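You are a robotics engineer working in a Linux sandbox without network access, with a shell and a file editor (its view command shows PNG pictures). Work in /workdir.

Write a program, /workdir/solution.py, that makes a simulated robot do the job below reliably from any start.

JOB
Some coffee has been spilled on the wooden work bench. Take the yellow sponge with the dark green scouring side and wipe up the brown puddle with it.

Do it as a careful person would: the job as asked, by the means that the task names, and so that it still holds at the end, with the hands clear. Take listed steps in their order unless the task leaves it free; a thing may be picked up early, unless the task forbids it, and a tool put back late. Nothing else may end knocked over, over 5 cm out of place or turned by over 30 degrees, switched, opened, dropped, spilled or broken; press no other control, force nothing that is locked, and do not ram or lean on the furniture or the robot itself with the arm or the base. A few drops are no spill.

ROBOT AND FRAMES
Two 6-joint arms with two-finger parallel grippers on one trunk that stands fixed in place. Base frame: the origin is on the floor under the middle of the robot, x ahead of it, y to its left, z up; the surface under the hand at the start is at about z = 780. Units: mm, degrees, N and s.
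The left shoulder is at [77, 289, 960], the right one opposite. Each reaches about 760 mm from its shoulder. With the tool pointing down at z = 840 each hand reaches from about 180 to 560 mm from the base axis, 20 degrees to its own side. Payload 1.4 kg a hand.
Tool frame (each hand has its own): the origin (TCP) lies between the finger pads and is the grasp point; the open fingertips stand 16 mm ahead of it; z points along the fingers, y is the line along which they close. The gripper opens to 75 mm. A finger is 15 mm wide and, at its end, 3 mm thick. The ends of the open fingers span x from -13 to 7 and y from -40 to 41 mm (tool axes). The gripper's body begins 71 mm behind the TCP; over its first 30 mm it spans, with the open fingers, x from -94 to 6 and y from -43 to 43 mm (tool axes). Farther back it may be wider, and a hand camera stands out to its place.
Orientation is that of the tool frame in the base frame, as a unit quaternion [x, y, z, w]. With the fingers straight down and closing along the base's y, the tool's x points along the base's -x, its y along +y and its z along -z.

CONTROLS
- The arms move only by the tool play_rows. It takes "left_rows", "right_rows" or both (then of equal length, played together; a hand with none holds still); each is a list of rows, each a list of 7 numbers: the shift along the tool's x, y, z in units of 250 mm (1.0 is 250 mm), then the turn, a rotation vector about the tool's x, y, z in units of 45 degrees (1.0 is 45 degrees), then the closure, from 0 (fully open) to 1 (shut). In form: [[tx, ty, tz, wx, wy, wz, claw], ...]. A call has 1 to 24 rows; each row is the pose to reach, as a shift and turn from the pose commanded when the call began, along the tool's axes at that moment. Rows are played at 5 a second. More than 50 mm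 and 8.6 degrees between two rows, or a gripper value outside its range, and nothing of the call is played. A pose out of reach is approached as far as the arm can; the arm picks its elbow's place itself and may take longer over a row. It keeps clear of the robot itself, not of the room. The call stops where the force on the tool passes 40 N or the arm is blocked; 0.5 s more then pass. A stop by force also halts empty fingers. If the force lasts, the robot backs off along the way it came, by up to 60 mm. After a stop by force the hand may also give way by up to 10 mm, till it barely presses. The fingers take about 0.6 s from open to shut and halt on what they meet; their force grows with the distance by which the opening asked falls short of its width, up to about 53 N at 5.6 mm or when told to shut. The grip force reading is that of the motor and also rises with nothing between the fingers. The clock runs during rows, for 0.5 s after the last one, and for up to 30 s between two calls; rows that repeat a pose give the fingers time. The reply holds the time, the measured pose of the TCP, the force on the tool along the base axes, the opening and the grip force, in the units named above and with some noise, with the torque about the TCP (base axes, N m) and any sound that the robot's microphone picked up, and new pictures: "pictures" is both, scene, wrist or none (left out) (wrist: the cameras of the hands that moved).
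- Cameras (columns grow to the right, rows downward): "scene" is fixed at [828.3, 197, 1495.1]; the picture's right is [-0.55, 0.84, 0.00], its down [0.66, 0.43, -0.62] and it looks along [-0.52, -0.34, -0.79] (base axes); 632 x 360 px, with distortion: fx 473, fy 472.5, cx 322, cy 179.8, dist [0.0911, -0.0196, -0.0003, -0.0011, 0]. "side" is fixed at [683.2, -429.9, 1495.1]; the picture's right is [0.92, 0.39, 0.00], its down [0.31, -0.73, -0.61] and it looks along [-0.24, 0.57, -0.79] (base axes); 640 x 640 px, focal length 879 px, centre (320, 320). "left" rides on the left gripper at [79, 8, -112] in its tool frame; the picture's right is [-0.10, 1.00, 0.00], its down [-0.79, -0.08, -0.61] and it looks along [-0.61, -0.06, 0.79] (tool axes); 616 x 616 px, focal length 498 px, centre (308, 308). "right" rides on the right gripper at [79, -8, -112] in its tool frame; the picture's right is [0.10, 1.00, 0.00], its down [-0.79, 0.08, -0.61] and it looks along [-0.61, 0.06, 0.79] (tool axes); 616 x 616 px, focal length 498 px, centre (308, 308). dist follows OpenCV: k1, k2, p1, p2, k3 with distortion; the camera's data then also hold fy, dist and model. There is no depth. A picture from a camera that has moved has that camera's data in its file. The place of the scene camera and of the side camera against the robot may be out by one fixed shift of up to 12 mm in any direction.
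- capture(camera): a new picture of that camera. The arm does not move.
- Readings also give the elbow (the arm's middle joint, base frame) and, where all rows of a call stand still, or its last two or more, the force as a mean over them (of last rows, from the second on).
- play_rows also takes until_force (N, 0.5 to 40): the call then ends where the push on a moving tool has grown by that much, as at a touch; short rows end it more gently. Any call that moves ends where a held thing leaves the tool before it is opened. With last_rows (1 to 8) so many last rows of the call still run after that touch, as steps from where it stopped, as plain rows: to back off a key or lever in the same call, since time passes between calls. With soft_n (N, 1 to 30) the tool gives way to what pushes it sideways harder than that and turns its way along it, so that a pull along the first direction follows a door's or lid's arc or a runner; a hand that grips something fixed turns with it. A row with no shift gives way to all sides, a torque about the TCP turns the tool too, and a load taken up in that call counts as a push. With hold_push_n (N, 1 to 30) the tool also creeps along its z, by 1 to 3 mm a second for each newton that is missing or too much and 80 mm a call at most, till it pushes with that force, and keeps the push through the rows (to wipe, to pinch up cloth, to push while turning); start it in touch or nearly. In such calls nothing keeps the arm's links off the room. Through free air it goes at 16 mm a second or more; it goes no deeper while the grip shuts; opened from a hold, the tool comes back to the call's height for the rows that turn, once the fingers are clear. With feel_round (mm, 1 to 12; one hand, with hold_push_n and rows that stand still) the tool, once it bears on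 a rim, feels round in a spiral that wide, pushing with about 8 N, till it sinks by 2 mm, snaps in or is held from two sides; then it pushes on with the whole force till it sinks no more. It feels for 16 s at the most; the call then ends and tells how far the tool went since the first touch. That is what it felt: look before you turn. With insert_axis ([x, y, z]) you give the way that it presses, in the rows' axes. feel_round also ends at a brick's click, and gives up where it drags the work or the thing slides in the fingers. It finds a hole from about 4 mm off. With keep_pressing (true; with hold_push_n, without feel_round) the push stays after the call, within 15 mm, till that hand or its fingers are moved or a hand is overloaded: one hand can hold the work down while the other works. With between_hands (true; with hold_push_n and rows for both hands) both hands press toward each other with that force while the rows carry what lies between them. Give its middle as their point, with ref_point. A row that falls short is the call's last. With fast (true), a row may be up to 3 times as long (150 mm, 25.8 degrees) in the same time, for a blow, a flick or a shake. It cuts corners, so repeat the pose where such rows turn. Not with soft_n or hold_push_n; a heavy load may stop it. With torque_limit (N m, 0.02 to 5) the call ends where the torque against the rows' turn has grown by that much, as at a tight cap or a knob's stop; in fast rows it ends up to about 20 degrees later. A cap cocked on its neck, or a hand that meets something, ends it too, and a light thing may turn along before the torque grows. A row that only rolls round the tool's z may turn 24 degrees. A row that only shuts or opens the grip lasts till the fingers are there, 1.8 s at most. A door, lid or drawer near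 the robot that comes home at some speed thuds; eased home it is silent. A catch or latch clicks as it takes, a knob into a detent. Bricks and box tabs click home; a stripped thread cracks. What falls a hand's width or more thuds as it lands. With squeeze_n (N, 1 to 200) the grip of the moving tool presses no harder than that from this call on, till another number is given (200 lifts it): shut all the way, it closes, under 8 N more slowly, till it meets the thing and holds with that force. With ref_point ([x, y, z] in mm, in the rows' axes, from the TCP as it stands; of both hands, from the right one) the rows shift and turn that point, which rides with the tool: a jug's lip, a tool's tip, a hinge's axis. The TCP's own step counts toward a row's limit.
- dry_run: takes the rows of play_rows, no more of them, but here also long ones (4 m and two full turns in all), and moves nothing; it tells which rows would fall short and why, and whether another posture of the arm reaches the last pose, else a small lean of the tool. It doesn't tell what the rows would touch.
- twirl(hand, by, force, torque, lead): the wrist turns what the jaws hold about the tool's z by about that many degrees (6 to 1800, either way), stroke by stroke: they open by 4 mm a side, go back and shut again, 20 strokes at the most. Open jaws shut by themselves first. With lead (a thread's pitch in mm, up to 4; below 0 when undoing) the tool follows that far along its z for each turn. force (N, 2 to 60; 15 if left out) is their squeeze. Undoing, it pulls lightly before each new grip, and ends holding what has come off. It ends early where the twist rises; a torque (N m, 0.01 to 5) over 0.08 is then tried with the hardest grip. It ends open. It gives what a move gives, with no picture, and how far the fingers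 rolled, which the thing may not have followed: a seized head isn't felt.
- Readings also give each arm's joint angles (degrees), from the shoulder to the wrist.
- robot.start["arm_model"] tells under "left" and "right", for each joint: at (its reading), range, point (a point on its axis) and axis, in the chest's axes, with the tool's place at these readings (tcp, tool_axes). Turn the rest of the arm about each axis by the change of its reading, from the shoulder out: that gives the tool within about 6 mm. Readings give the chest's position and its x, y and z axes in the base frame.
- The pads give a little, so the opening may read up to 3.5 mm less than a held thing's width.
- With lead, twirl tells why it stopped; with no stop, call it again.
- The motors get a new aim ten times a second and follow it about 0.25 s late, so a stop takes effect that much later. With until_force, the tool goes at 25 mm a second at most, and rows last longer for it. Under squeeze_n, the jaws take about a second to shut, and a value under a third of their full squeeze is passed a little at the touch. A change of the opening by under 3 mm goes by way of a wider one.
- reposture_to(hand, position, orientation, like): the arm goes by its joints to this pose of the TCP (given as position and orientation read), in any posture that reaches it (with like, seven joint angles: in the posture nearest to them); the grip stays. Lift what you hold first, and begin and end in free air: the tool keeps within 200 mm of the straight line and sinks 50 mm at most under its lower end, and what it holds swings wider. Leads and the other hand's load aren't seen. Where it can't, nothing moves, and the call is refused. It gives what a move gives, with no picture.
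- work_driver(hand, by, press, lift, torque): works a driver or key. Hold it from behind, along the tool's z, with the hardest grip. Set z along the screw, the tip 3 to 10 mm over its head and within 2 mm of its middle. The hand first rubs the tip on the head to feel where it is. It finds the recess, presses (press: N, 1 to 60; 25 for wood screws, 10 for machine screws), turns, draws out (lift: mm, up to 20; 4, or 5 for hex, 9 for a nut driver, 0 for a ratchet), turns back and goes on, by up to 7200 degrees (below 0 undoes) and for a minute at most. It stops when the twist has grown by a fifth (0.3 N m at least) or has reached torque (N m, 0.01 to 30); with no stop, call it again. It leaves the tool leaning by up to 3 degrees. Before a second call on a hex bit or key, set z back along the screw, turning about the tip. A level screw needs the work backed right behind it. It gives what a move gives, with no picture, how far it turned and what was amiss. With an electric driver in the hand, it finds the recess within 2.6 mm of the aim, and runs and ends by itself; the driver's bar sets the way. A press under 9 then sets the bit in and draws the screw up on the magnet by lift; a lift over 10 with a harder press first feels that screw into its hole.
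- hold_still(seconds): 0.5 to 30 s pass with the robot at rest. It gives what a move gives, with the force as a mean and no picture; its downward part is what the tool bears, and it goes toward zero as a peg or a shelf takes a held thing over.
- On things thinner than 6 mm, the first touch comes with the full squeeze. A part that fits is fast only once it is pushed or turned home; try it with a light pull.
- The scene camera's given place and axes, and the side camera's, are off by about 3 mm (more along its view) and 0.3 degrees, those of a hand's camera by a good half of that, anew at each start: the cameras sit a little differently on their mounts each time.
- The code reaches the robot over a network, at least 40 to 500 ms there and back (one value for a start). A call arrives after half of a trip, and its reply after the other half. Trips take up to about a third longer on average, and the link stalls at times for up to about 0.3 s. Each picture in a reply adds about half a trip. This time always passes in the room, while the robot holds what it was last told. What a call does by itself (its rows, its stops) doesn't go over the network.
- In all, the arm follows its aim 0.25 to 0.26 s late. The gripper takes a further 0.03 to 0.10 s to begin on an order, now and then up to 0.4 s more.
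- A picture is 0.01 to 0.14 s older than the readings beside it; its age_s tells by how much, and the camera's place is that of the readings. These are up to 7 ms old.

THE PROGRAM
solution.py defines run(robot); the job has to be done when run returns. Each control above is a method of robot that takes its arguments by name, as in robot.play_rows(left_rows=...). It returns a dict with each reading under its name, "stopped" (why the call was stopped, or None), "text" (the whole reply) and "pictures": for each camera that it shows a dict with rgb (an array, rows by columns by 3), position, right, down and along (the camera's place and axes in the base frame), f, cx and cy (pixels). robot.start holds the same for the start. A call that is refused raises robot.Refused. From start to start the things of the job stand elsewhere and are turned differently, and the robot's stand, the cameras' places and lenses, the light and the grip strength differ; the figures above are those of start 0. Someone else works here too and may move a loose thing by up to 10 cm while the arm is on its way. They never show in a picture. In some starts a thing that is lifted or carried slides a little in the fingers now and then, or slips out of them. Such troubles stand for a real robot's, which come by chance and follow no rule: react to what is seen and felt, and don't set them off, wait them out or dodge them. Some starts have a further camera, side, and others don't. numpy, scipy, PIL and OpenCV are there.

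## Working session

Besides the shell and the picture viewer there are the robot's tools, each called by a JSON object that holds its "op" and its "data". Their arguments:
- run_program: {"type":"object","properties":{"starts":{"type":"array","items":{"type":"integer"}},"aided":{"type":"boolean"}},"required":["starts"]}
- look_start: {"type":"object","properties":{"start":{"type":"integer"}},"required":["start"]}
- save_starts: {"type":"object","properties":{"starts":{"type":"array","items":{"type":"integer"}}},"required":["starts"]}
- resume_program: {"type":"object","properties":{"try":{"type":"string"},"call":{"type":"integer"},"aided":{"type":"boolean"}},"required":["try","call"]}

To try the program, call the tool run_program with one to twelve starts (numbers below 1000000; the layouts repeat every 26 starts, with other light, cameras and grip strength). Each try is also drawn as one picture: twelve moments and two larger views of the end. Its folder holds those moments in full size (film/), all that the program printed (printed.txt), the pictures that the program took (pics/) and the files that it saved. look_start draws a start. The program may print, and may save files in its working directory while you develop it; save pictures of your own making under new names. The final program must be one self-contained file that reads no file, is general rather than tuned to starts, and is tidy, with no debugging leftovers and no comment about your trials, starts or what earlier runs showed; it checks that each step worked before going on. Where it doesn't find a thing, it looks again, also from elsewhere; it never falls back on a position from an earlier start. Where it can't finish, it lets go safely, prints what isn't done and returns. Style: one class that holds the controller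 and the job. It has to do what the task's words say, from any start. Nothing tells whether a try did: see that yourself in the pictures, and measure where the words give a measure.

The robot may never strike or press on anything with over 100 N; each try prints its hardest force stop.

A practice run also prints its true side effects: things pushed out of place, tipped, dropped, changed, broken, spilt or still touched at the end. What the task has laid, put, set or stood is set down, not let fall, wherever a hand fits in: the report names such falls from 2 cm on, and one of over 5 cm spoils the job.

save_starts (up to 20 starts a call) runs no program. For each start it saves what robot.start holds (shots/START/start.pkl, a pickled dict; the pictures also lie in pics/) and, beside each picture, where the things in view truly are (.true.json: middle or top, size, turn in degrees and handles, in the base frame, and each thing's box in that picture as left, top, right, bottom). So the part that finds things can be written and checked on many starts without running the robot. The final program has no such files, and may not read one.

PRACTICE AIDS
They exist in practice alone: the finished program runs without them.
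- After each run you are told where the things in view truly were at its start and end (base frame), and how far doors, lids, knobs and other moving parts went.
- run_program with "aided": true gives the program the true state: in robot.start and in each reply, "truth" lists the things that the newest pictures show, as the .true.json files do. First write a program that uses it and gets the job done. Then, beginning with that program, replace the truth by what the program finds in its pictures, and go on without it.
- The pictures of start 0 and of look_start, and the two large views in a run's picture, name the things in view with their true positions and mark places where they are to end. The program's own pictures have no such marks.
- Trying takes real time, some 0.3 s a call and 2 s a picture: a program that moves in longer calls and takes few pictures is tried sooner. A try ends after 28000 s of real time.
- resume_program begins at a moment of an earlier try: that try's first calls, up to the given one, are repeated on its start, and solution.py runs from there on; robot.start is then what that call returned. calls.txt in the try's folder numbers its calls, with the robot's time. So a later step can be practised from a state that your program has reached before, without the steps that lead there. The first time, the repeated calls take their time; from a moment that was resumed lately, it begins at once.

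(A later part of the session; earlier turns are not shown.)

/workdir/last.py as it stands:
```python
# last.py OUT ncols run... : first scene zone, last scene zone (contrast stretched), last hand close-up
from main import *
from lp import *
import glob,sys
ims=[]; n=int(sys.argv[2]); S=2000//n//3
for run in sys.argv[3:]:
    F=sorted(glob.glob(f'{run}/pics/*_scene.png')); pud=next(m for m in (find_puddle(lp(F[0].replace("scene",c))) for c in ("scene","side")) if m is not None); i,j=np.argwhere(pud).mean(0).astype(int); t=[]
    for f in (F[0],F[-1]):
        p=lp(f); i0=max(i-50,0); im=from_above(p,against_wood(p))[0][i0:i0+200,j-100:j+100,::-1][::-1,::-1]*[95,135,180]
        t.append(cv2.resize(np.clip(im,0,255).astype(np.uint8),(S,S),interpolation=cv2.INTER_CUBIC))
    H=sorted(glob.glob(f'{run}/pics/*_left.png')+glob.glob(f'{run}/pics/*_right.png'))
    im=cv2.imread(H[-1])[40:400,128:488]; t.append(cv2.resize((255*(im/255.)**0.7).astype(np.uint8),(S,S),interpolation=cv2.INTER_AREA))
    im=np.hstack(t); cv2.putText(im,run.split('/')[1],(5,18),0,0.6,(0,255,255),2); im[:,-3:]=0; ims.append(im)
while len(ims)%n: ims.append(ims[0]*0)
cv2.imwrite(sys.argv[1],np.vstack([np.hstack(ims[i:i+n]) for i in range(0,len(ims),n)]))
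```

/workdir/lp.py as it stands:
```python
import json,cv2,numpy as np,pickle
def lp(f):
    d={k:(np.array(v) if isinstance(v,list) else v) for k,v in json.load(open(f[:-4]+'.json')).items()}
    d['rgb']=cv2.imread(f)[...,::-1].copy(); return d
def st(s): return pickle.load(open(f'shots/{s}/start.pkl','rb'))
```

View /workdir/pics/w1.png

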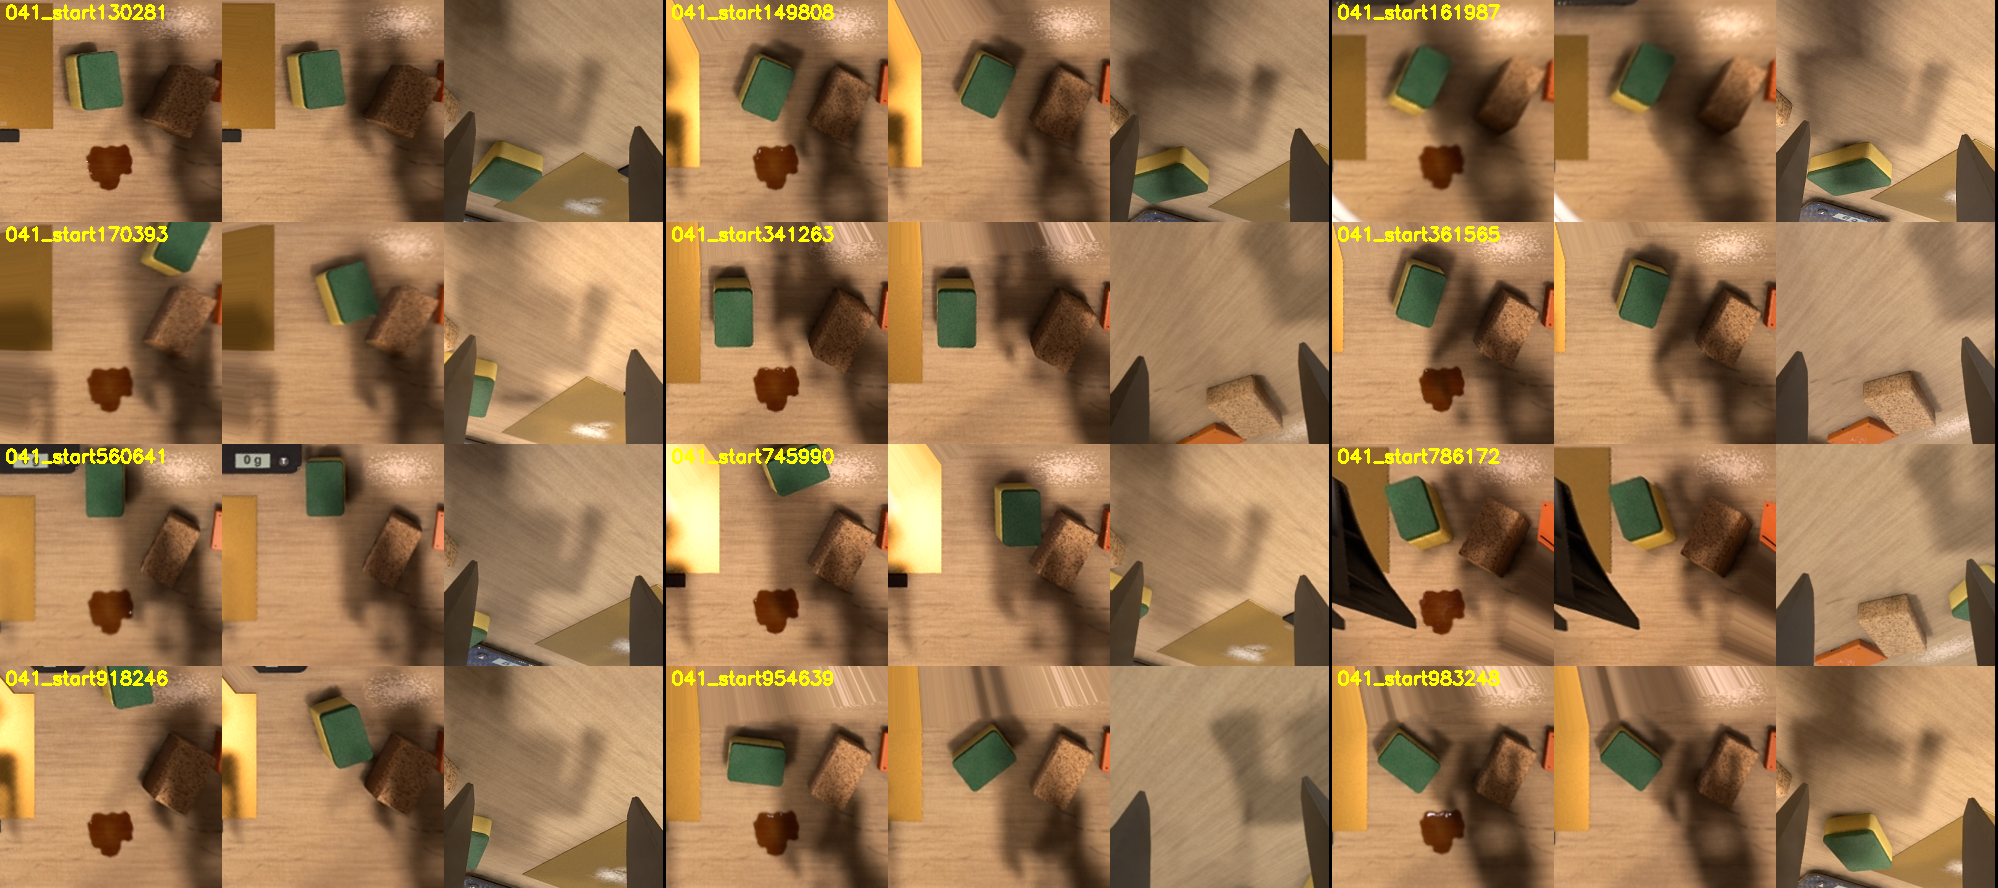

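```bash
cd /workdir && python last.py pics/w2.png 1 runs/042_* ; python seq.py runs/042_*; cat seq.py; cat runs/042_start135442/calls.txt | cut -c1-170 | head -150
```

```text
042_start135442 CC..C..CC..C..C.C..C.C..C.....CC..C..CC..C.C.C.C.C.C.C..C[67]CC...C..C..C..CCC
042_start916941 CC..C..CC..C..C.C.C..C[56]CC...C..C..C..CCC
import sys,re
for r in sys.argv[1:]:
    print(r[5:],re.sub(r'\.{12,}',lambda m:f'[{len(m[0])}]',''.join({'capture':'C','play_rows':'.','hold_still':'H'}[l.split()[-1]] for l in open(r+'/calls.txt') if l.strip())))
1 0.1 s capture
2 0.4 s capture
3 2.9 s play_rows
4 5.2 s play_rows
5 5.3 s capture
6 7.3 s play_rows
7 9.6 s play_rows
8 9.8 s capture
9 10.0 s capture
10 12.5 s play_rows
11 14.6 s play_rows
12 14.9 s capture
13 15.8 s play_rows
14 19.3 s play_rows
15 19.5 s capture
16 20.6 s play_rows
17 20.8 s capture
18 22.4 s play_rows
19 24.2 s play_rows
20 24.4 s capture
21 26.0 s play_rows
22 26.1 s capture
23 27.7 s play_rows
24 28.8 s play_rows
25 29.0 s capture
26 30.6 s play_rows
27 32.0 s play_rows
28 33.5 s play_rows
29 36.0 s play_rows
30 38.3 s play_rows
31 38.4 s capture
32 38.7 s capture
33 41.2 s play_rows
34 43.4 s play_rows
35 43.6 s capture
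36 45.5 s play_rows
37 47.8 s play_rows
38 47.9 s capture
39 48.1 s capture
40 50.7 s play_rows
41 54.5 s play_rows
42 54.7 s capture
43 55.9 s play_rows
44 56.0 s capture
45 57.0 s play_rows
46 57.1 s capture
47 58.1 s play_rows
48 58.2 s capture
49 59.2 s play_rows
50 59.4 s capture
51 60.3 s play_rows
52 60.5 s capture
53 61.5 s play_rows
54 61.6 s capture
55 63.6 s play_rows
56 64.5 s play_rows
57 64.6 s capture
58 67.4 s play_rows
59 68.6 s play_rows
60 70.5 s play_rows
61 71.6 s play_rows
62 74.3 s play_rows
63 76.1 s play_rows
64 77.4 s play_rows
65 79.5 s play_rows
66 80.7 s play_rows
67 81.6 s play_rows
68 82.5 s play_rows
69 84.1 s play_rows
70 85.4 s play_rows
71 87.4 s play_rows
72 88.5 s play_rows
73 89.4 s play_rows
74 92.4 s play_rows
75 93.7 s play_rows
76 95.8 s play_rows
77 96.8 s play_rows
78 97.7 s play_rows
79 99.5 s play_rows
80 100.8 s play_rows
81 102.8 s play_rows
82 103.9 s play_rows
83 104.8 s play_rows
84 107.8 s play_rows
85 109.1 s play_rows
86 111.2 s play_rows
87 112.4 s play_rows
88 113.3 s play_rows
89 115.1 s play_rows
90 116.4 s play_rows
91 118.6 s play_rows
92 119.7 s play_rows
93 122.5 s play_rows
94 123.8 s play_rows
95 125.8 s play_rows
96 126.9 s play_rows
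97 127.7 s play_rows
98 129.6 s play_rows
99 130.8 s play_rows
100 132.9 s play_rows
101 134.0 s play_rows
102 134.8 s play_rows
103 137.9 s play_rows
104 139.1 s play_rows
105 141.2 s play_rows
106 142.4 s play_rows
107 143.3 s play_rows
108 145.2 s play_rows
109 146.4 s play_rows
110 148.5 s play_rows
111 149.5 s play_rows
112 152.4 s play_rows
113 153.7 s play_rows
114 155.7 s play_rows
115 156.8 s play_rows
116 157.6 s play_rows
117 159.4 s play_rows
118 160.7 s play_rows
119 162.8 s play_rows
120 163.8 s play_rows
121 164.7 s play_rows
122 166.5 s play_rows
123 167.4 s play_rows
124 170.8 s play_rows
125 171.0 s capture
126 171.2 s capture
127 173.4 s play_rows
128 174.2 s play_rows
129 175.7 s play_rows
130 175.8 s capture
131 177.6 s play_rows
132 179.1 s play_rows
133 179.3 s capture
134 180.5 s play_rows
135 183.1 s play_rows
136 183.3 s capture
137 185.4 s play_rows
138 187.7 s play_rows
139 187.8 s capture
140 188.1 s capture
141 188.4 s capture
```

View /workdir/pics/w2.png

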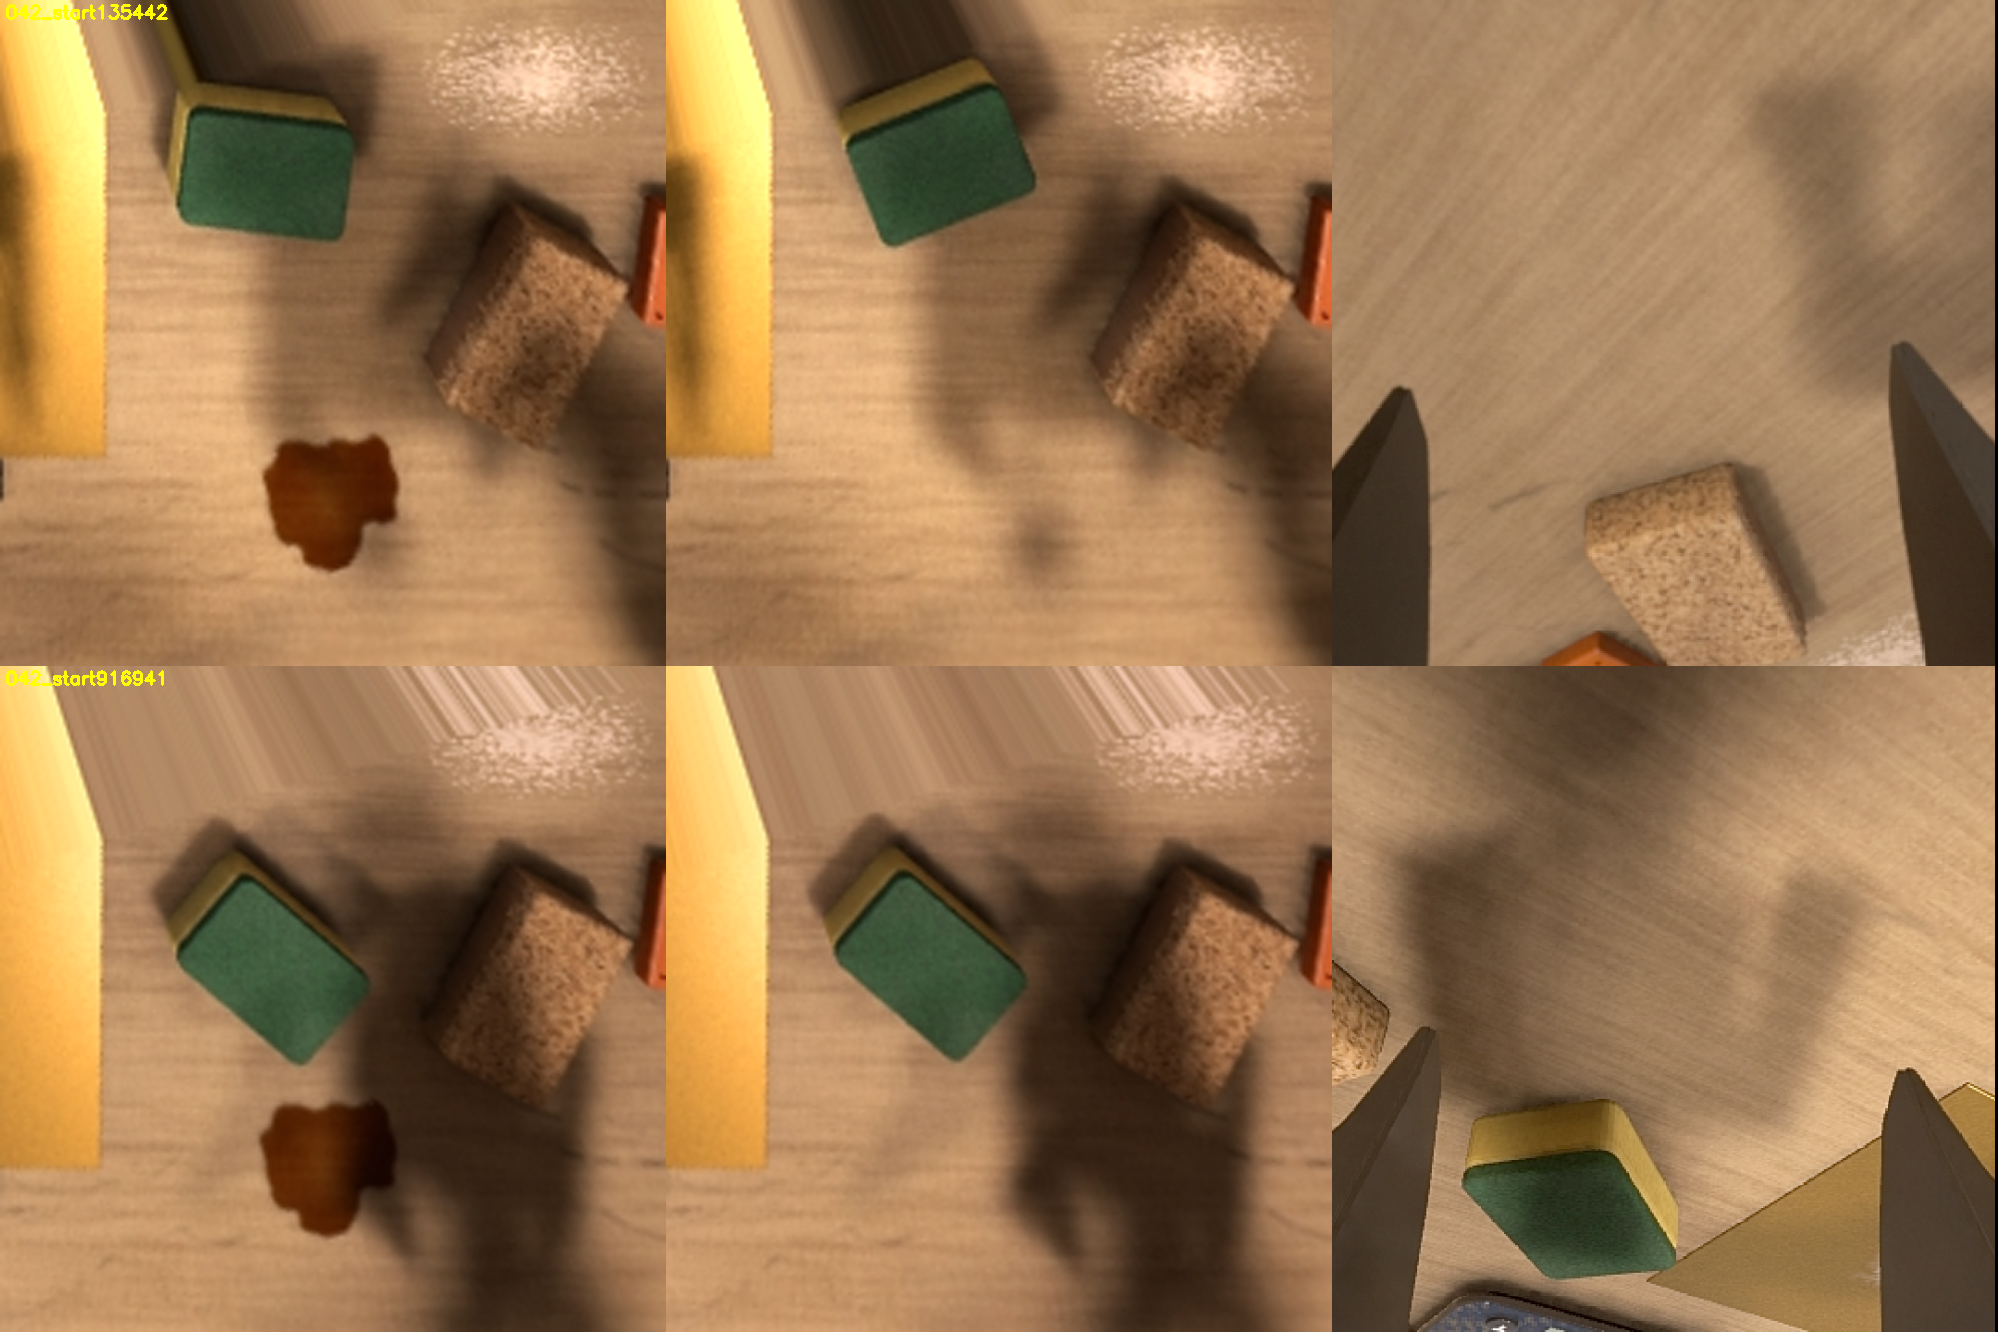

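```bash
cd /workdir && ls runs/041_start149808/pics | grep png | tail -14; tail -28 runs/041_start149808/calls.txt; cat tile.py; ls runs/041_start149808 runs/041_start149808/film
```

```text
013_right.png
017_right.png
019_right.png
022_right.png
026_right.png
101_scene.png
102_side.png
106_right.png
110_right.png
118_right.png
121_right.png
125_scene.png
126_side.png
127_scene.png
79 107.7 s play_rows
80 109.5 s play_rows
81 110.3 s play_rows
82 112.7 s play_rows
83 112.8 s capture
84 113.0 s capture
85 115.0 s play_rows
86 115.8 s play_rows
87 117.2 s play_rows
88 117.3 s capture
89 119.2 s play_rows
90 120.4 s play_rows
91 120.5 s capture
92 122.2 s play_rows
93 123.5 s play_rows
94 124.3 s play_rows
95 125.3 s play_rows
96 127.2 s play_rows
97 128.4 s play_rows
98 128.5 s capture
99 129.8 s play_rows
100 132.2 s play_rows
101 132.2 s capture
102 134.1 s play_rows
103 136.5 s play_rows
104 136.6 s capture
105 136.8 s capture
106 137.0 s capture
import sys,cv2,numpy as np,os
out,n,W=sys.argv[1],int(sys.argv[2]),int(sys.argv[3])
ims=[]
for f in sys.argv[4:]:
    im=cv2.imread(f); im=cv2.resize(im,(W,int(im.shape[0]*W/im.shape[1])),interpolation=cv2.INTER_AREA)
    cv2.putText(im,f.split('/')[1][-9:]+' '+os.path.basename(f)[:-4],(5,18),0,0.55,(0,255,255),2); ims.append(im)
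rows=[]
for i in range(0,len(ims),n):
    r=ims[i:i+n]; H=max(x.shape[0] for x in r)
    r=[np.pad(x,((0,H-x.shape[0]),(0,0),(0,0))) for x in r]
    while len(r)<n: r.append(r[0]*0)
    rows.append(np.hstack(r))
cv2.imwrite(out,np.vstack(rows))
runs/041_start149808:
calls.txt
film
film.png
pics
printed.txt
solution.py

runs/041_start149808/film:
00_0s.png
01_7s.png
02_20s.png
03_32s.png
04_51s.png
05_62s.png
06_79s.png
07_92s.png
08_109s.png
09_119s.png
10_137s.png
11_137s.png
```

```bash
cd /workdir && python tile.py pics/w3.png 4 480 runs/041_start149808/pics/{022,106,110,118}_right.png
```

```text
(no output)
```

View /workdir/pics/w3.png

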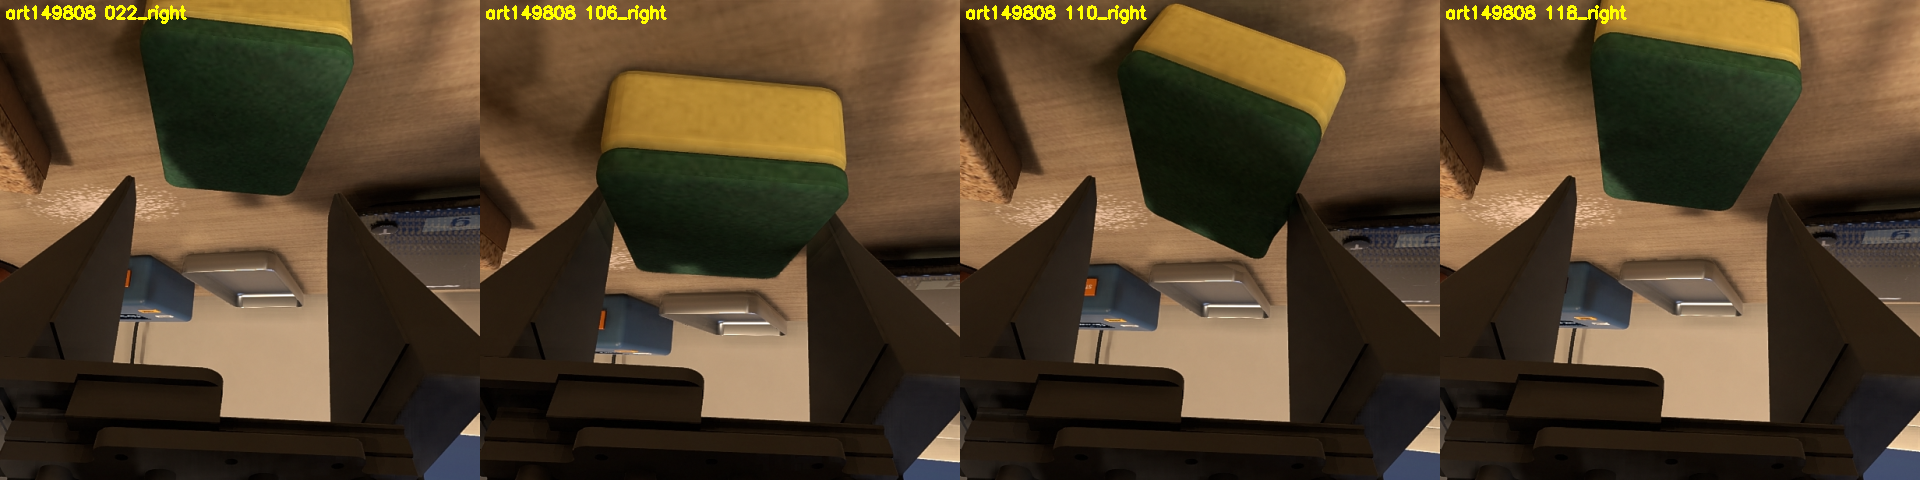

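```bash
cd /workdir && ls runs/041_start745990/pics | grep -E '(left|right)\.png' | tr '\n' ' '; python tile.py pics/w4.png 8 240 $(ls runs/041_start745990/pics/*.png | grep -E '(left|right)\.png' | grep -v '/000_'); cmp solution.py runs/042_start916941/solution.py && echo same; grep -nE 'open\(|truth|imwrite|pickle' solution.py
```

```text
000_left.png 000_right.png 006_right.png 013_right.png 017_right.png 020_right.png 023_right.png 027_right.png 029_right.png 045_right.png 053_right.png 055_right.png 057_right.png 059_right.png 063_right.png 065_right.png 078_right.png 086_right.png 088_right.png 090_right.png 092_right.png 096_right.png 099_right.png 103_right.png 106_right.png 118_right.png 126_right.png 129_right.png 131_right.png 134_right.png 199_right.png 202_right.png 205_right.png same
```

View /workdir/pics/w4.png

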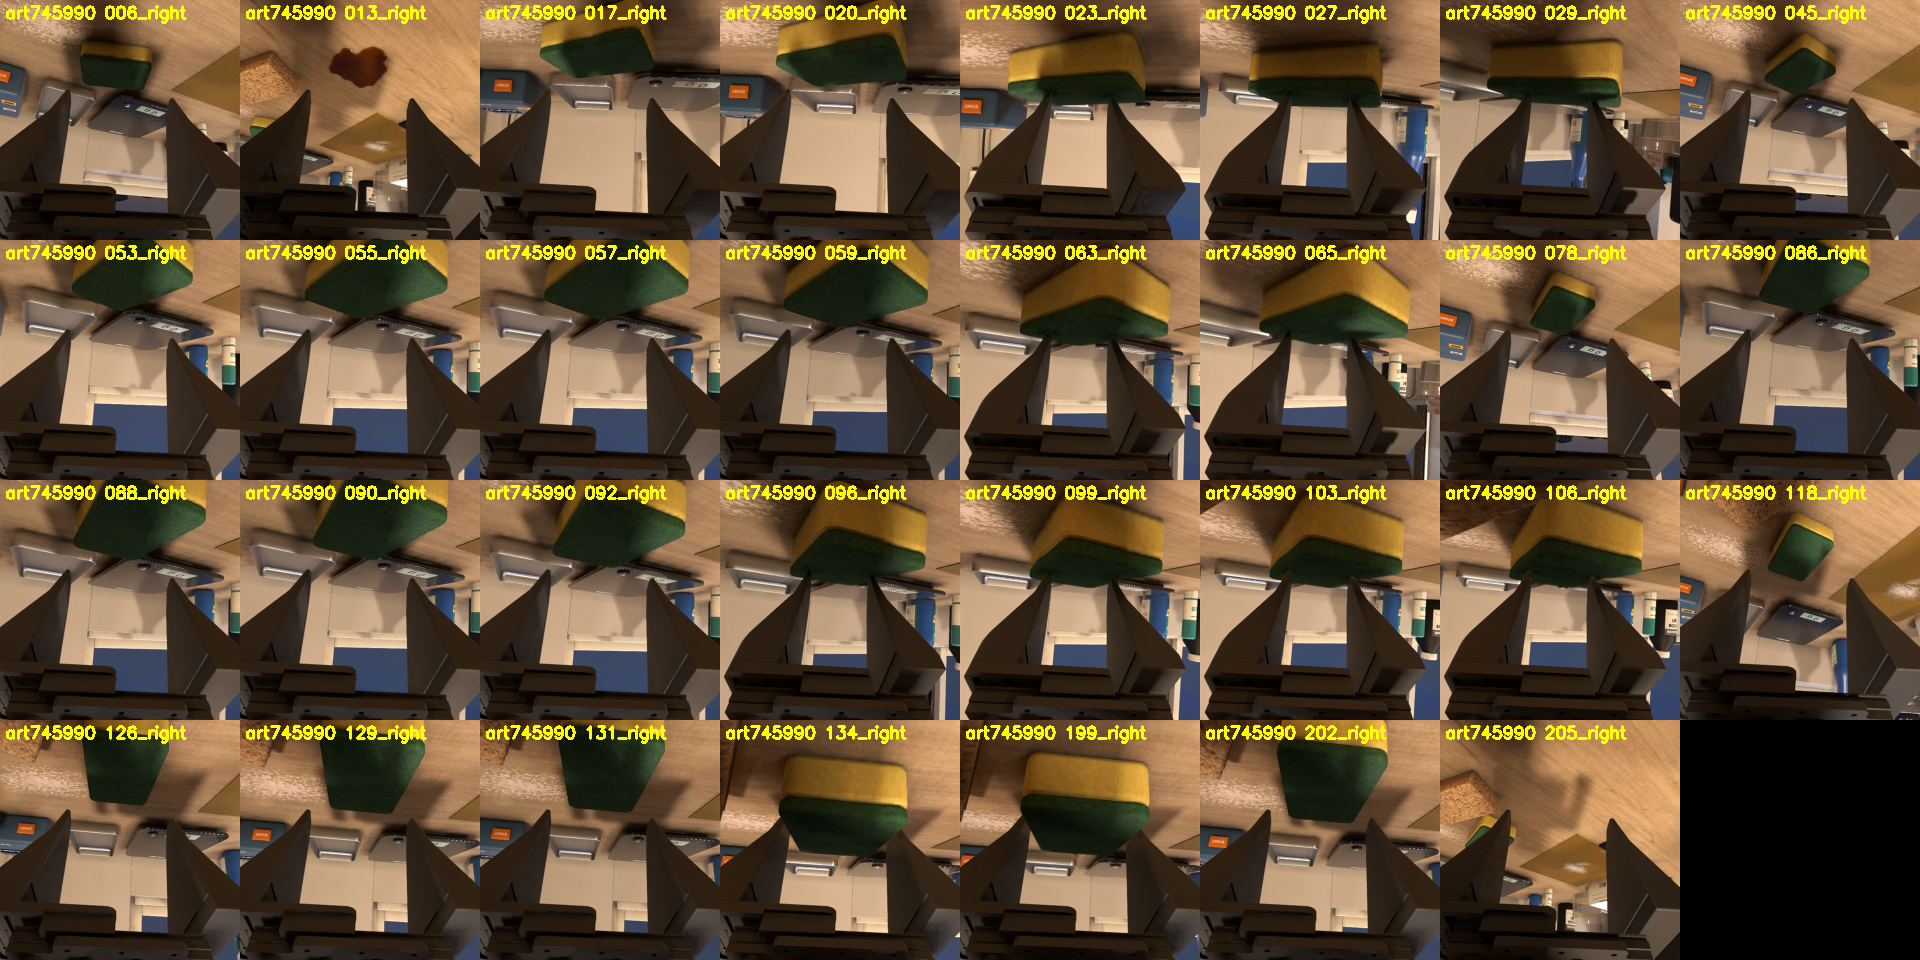

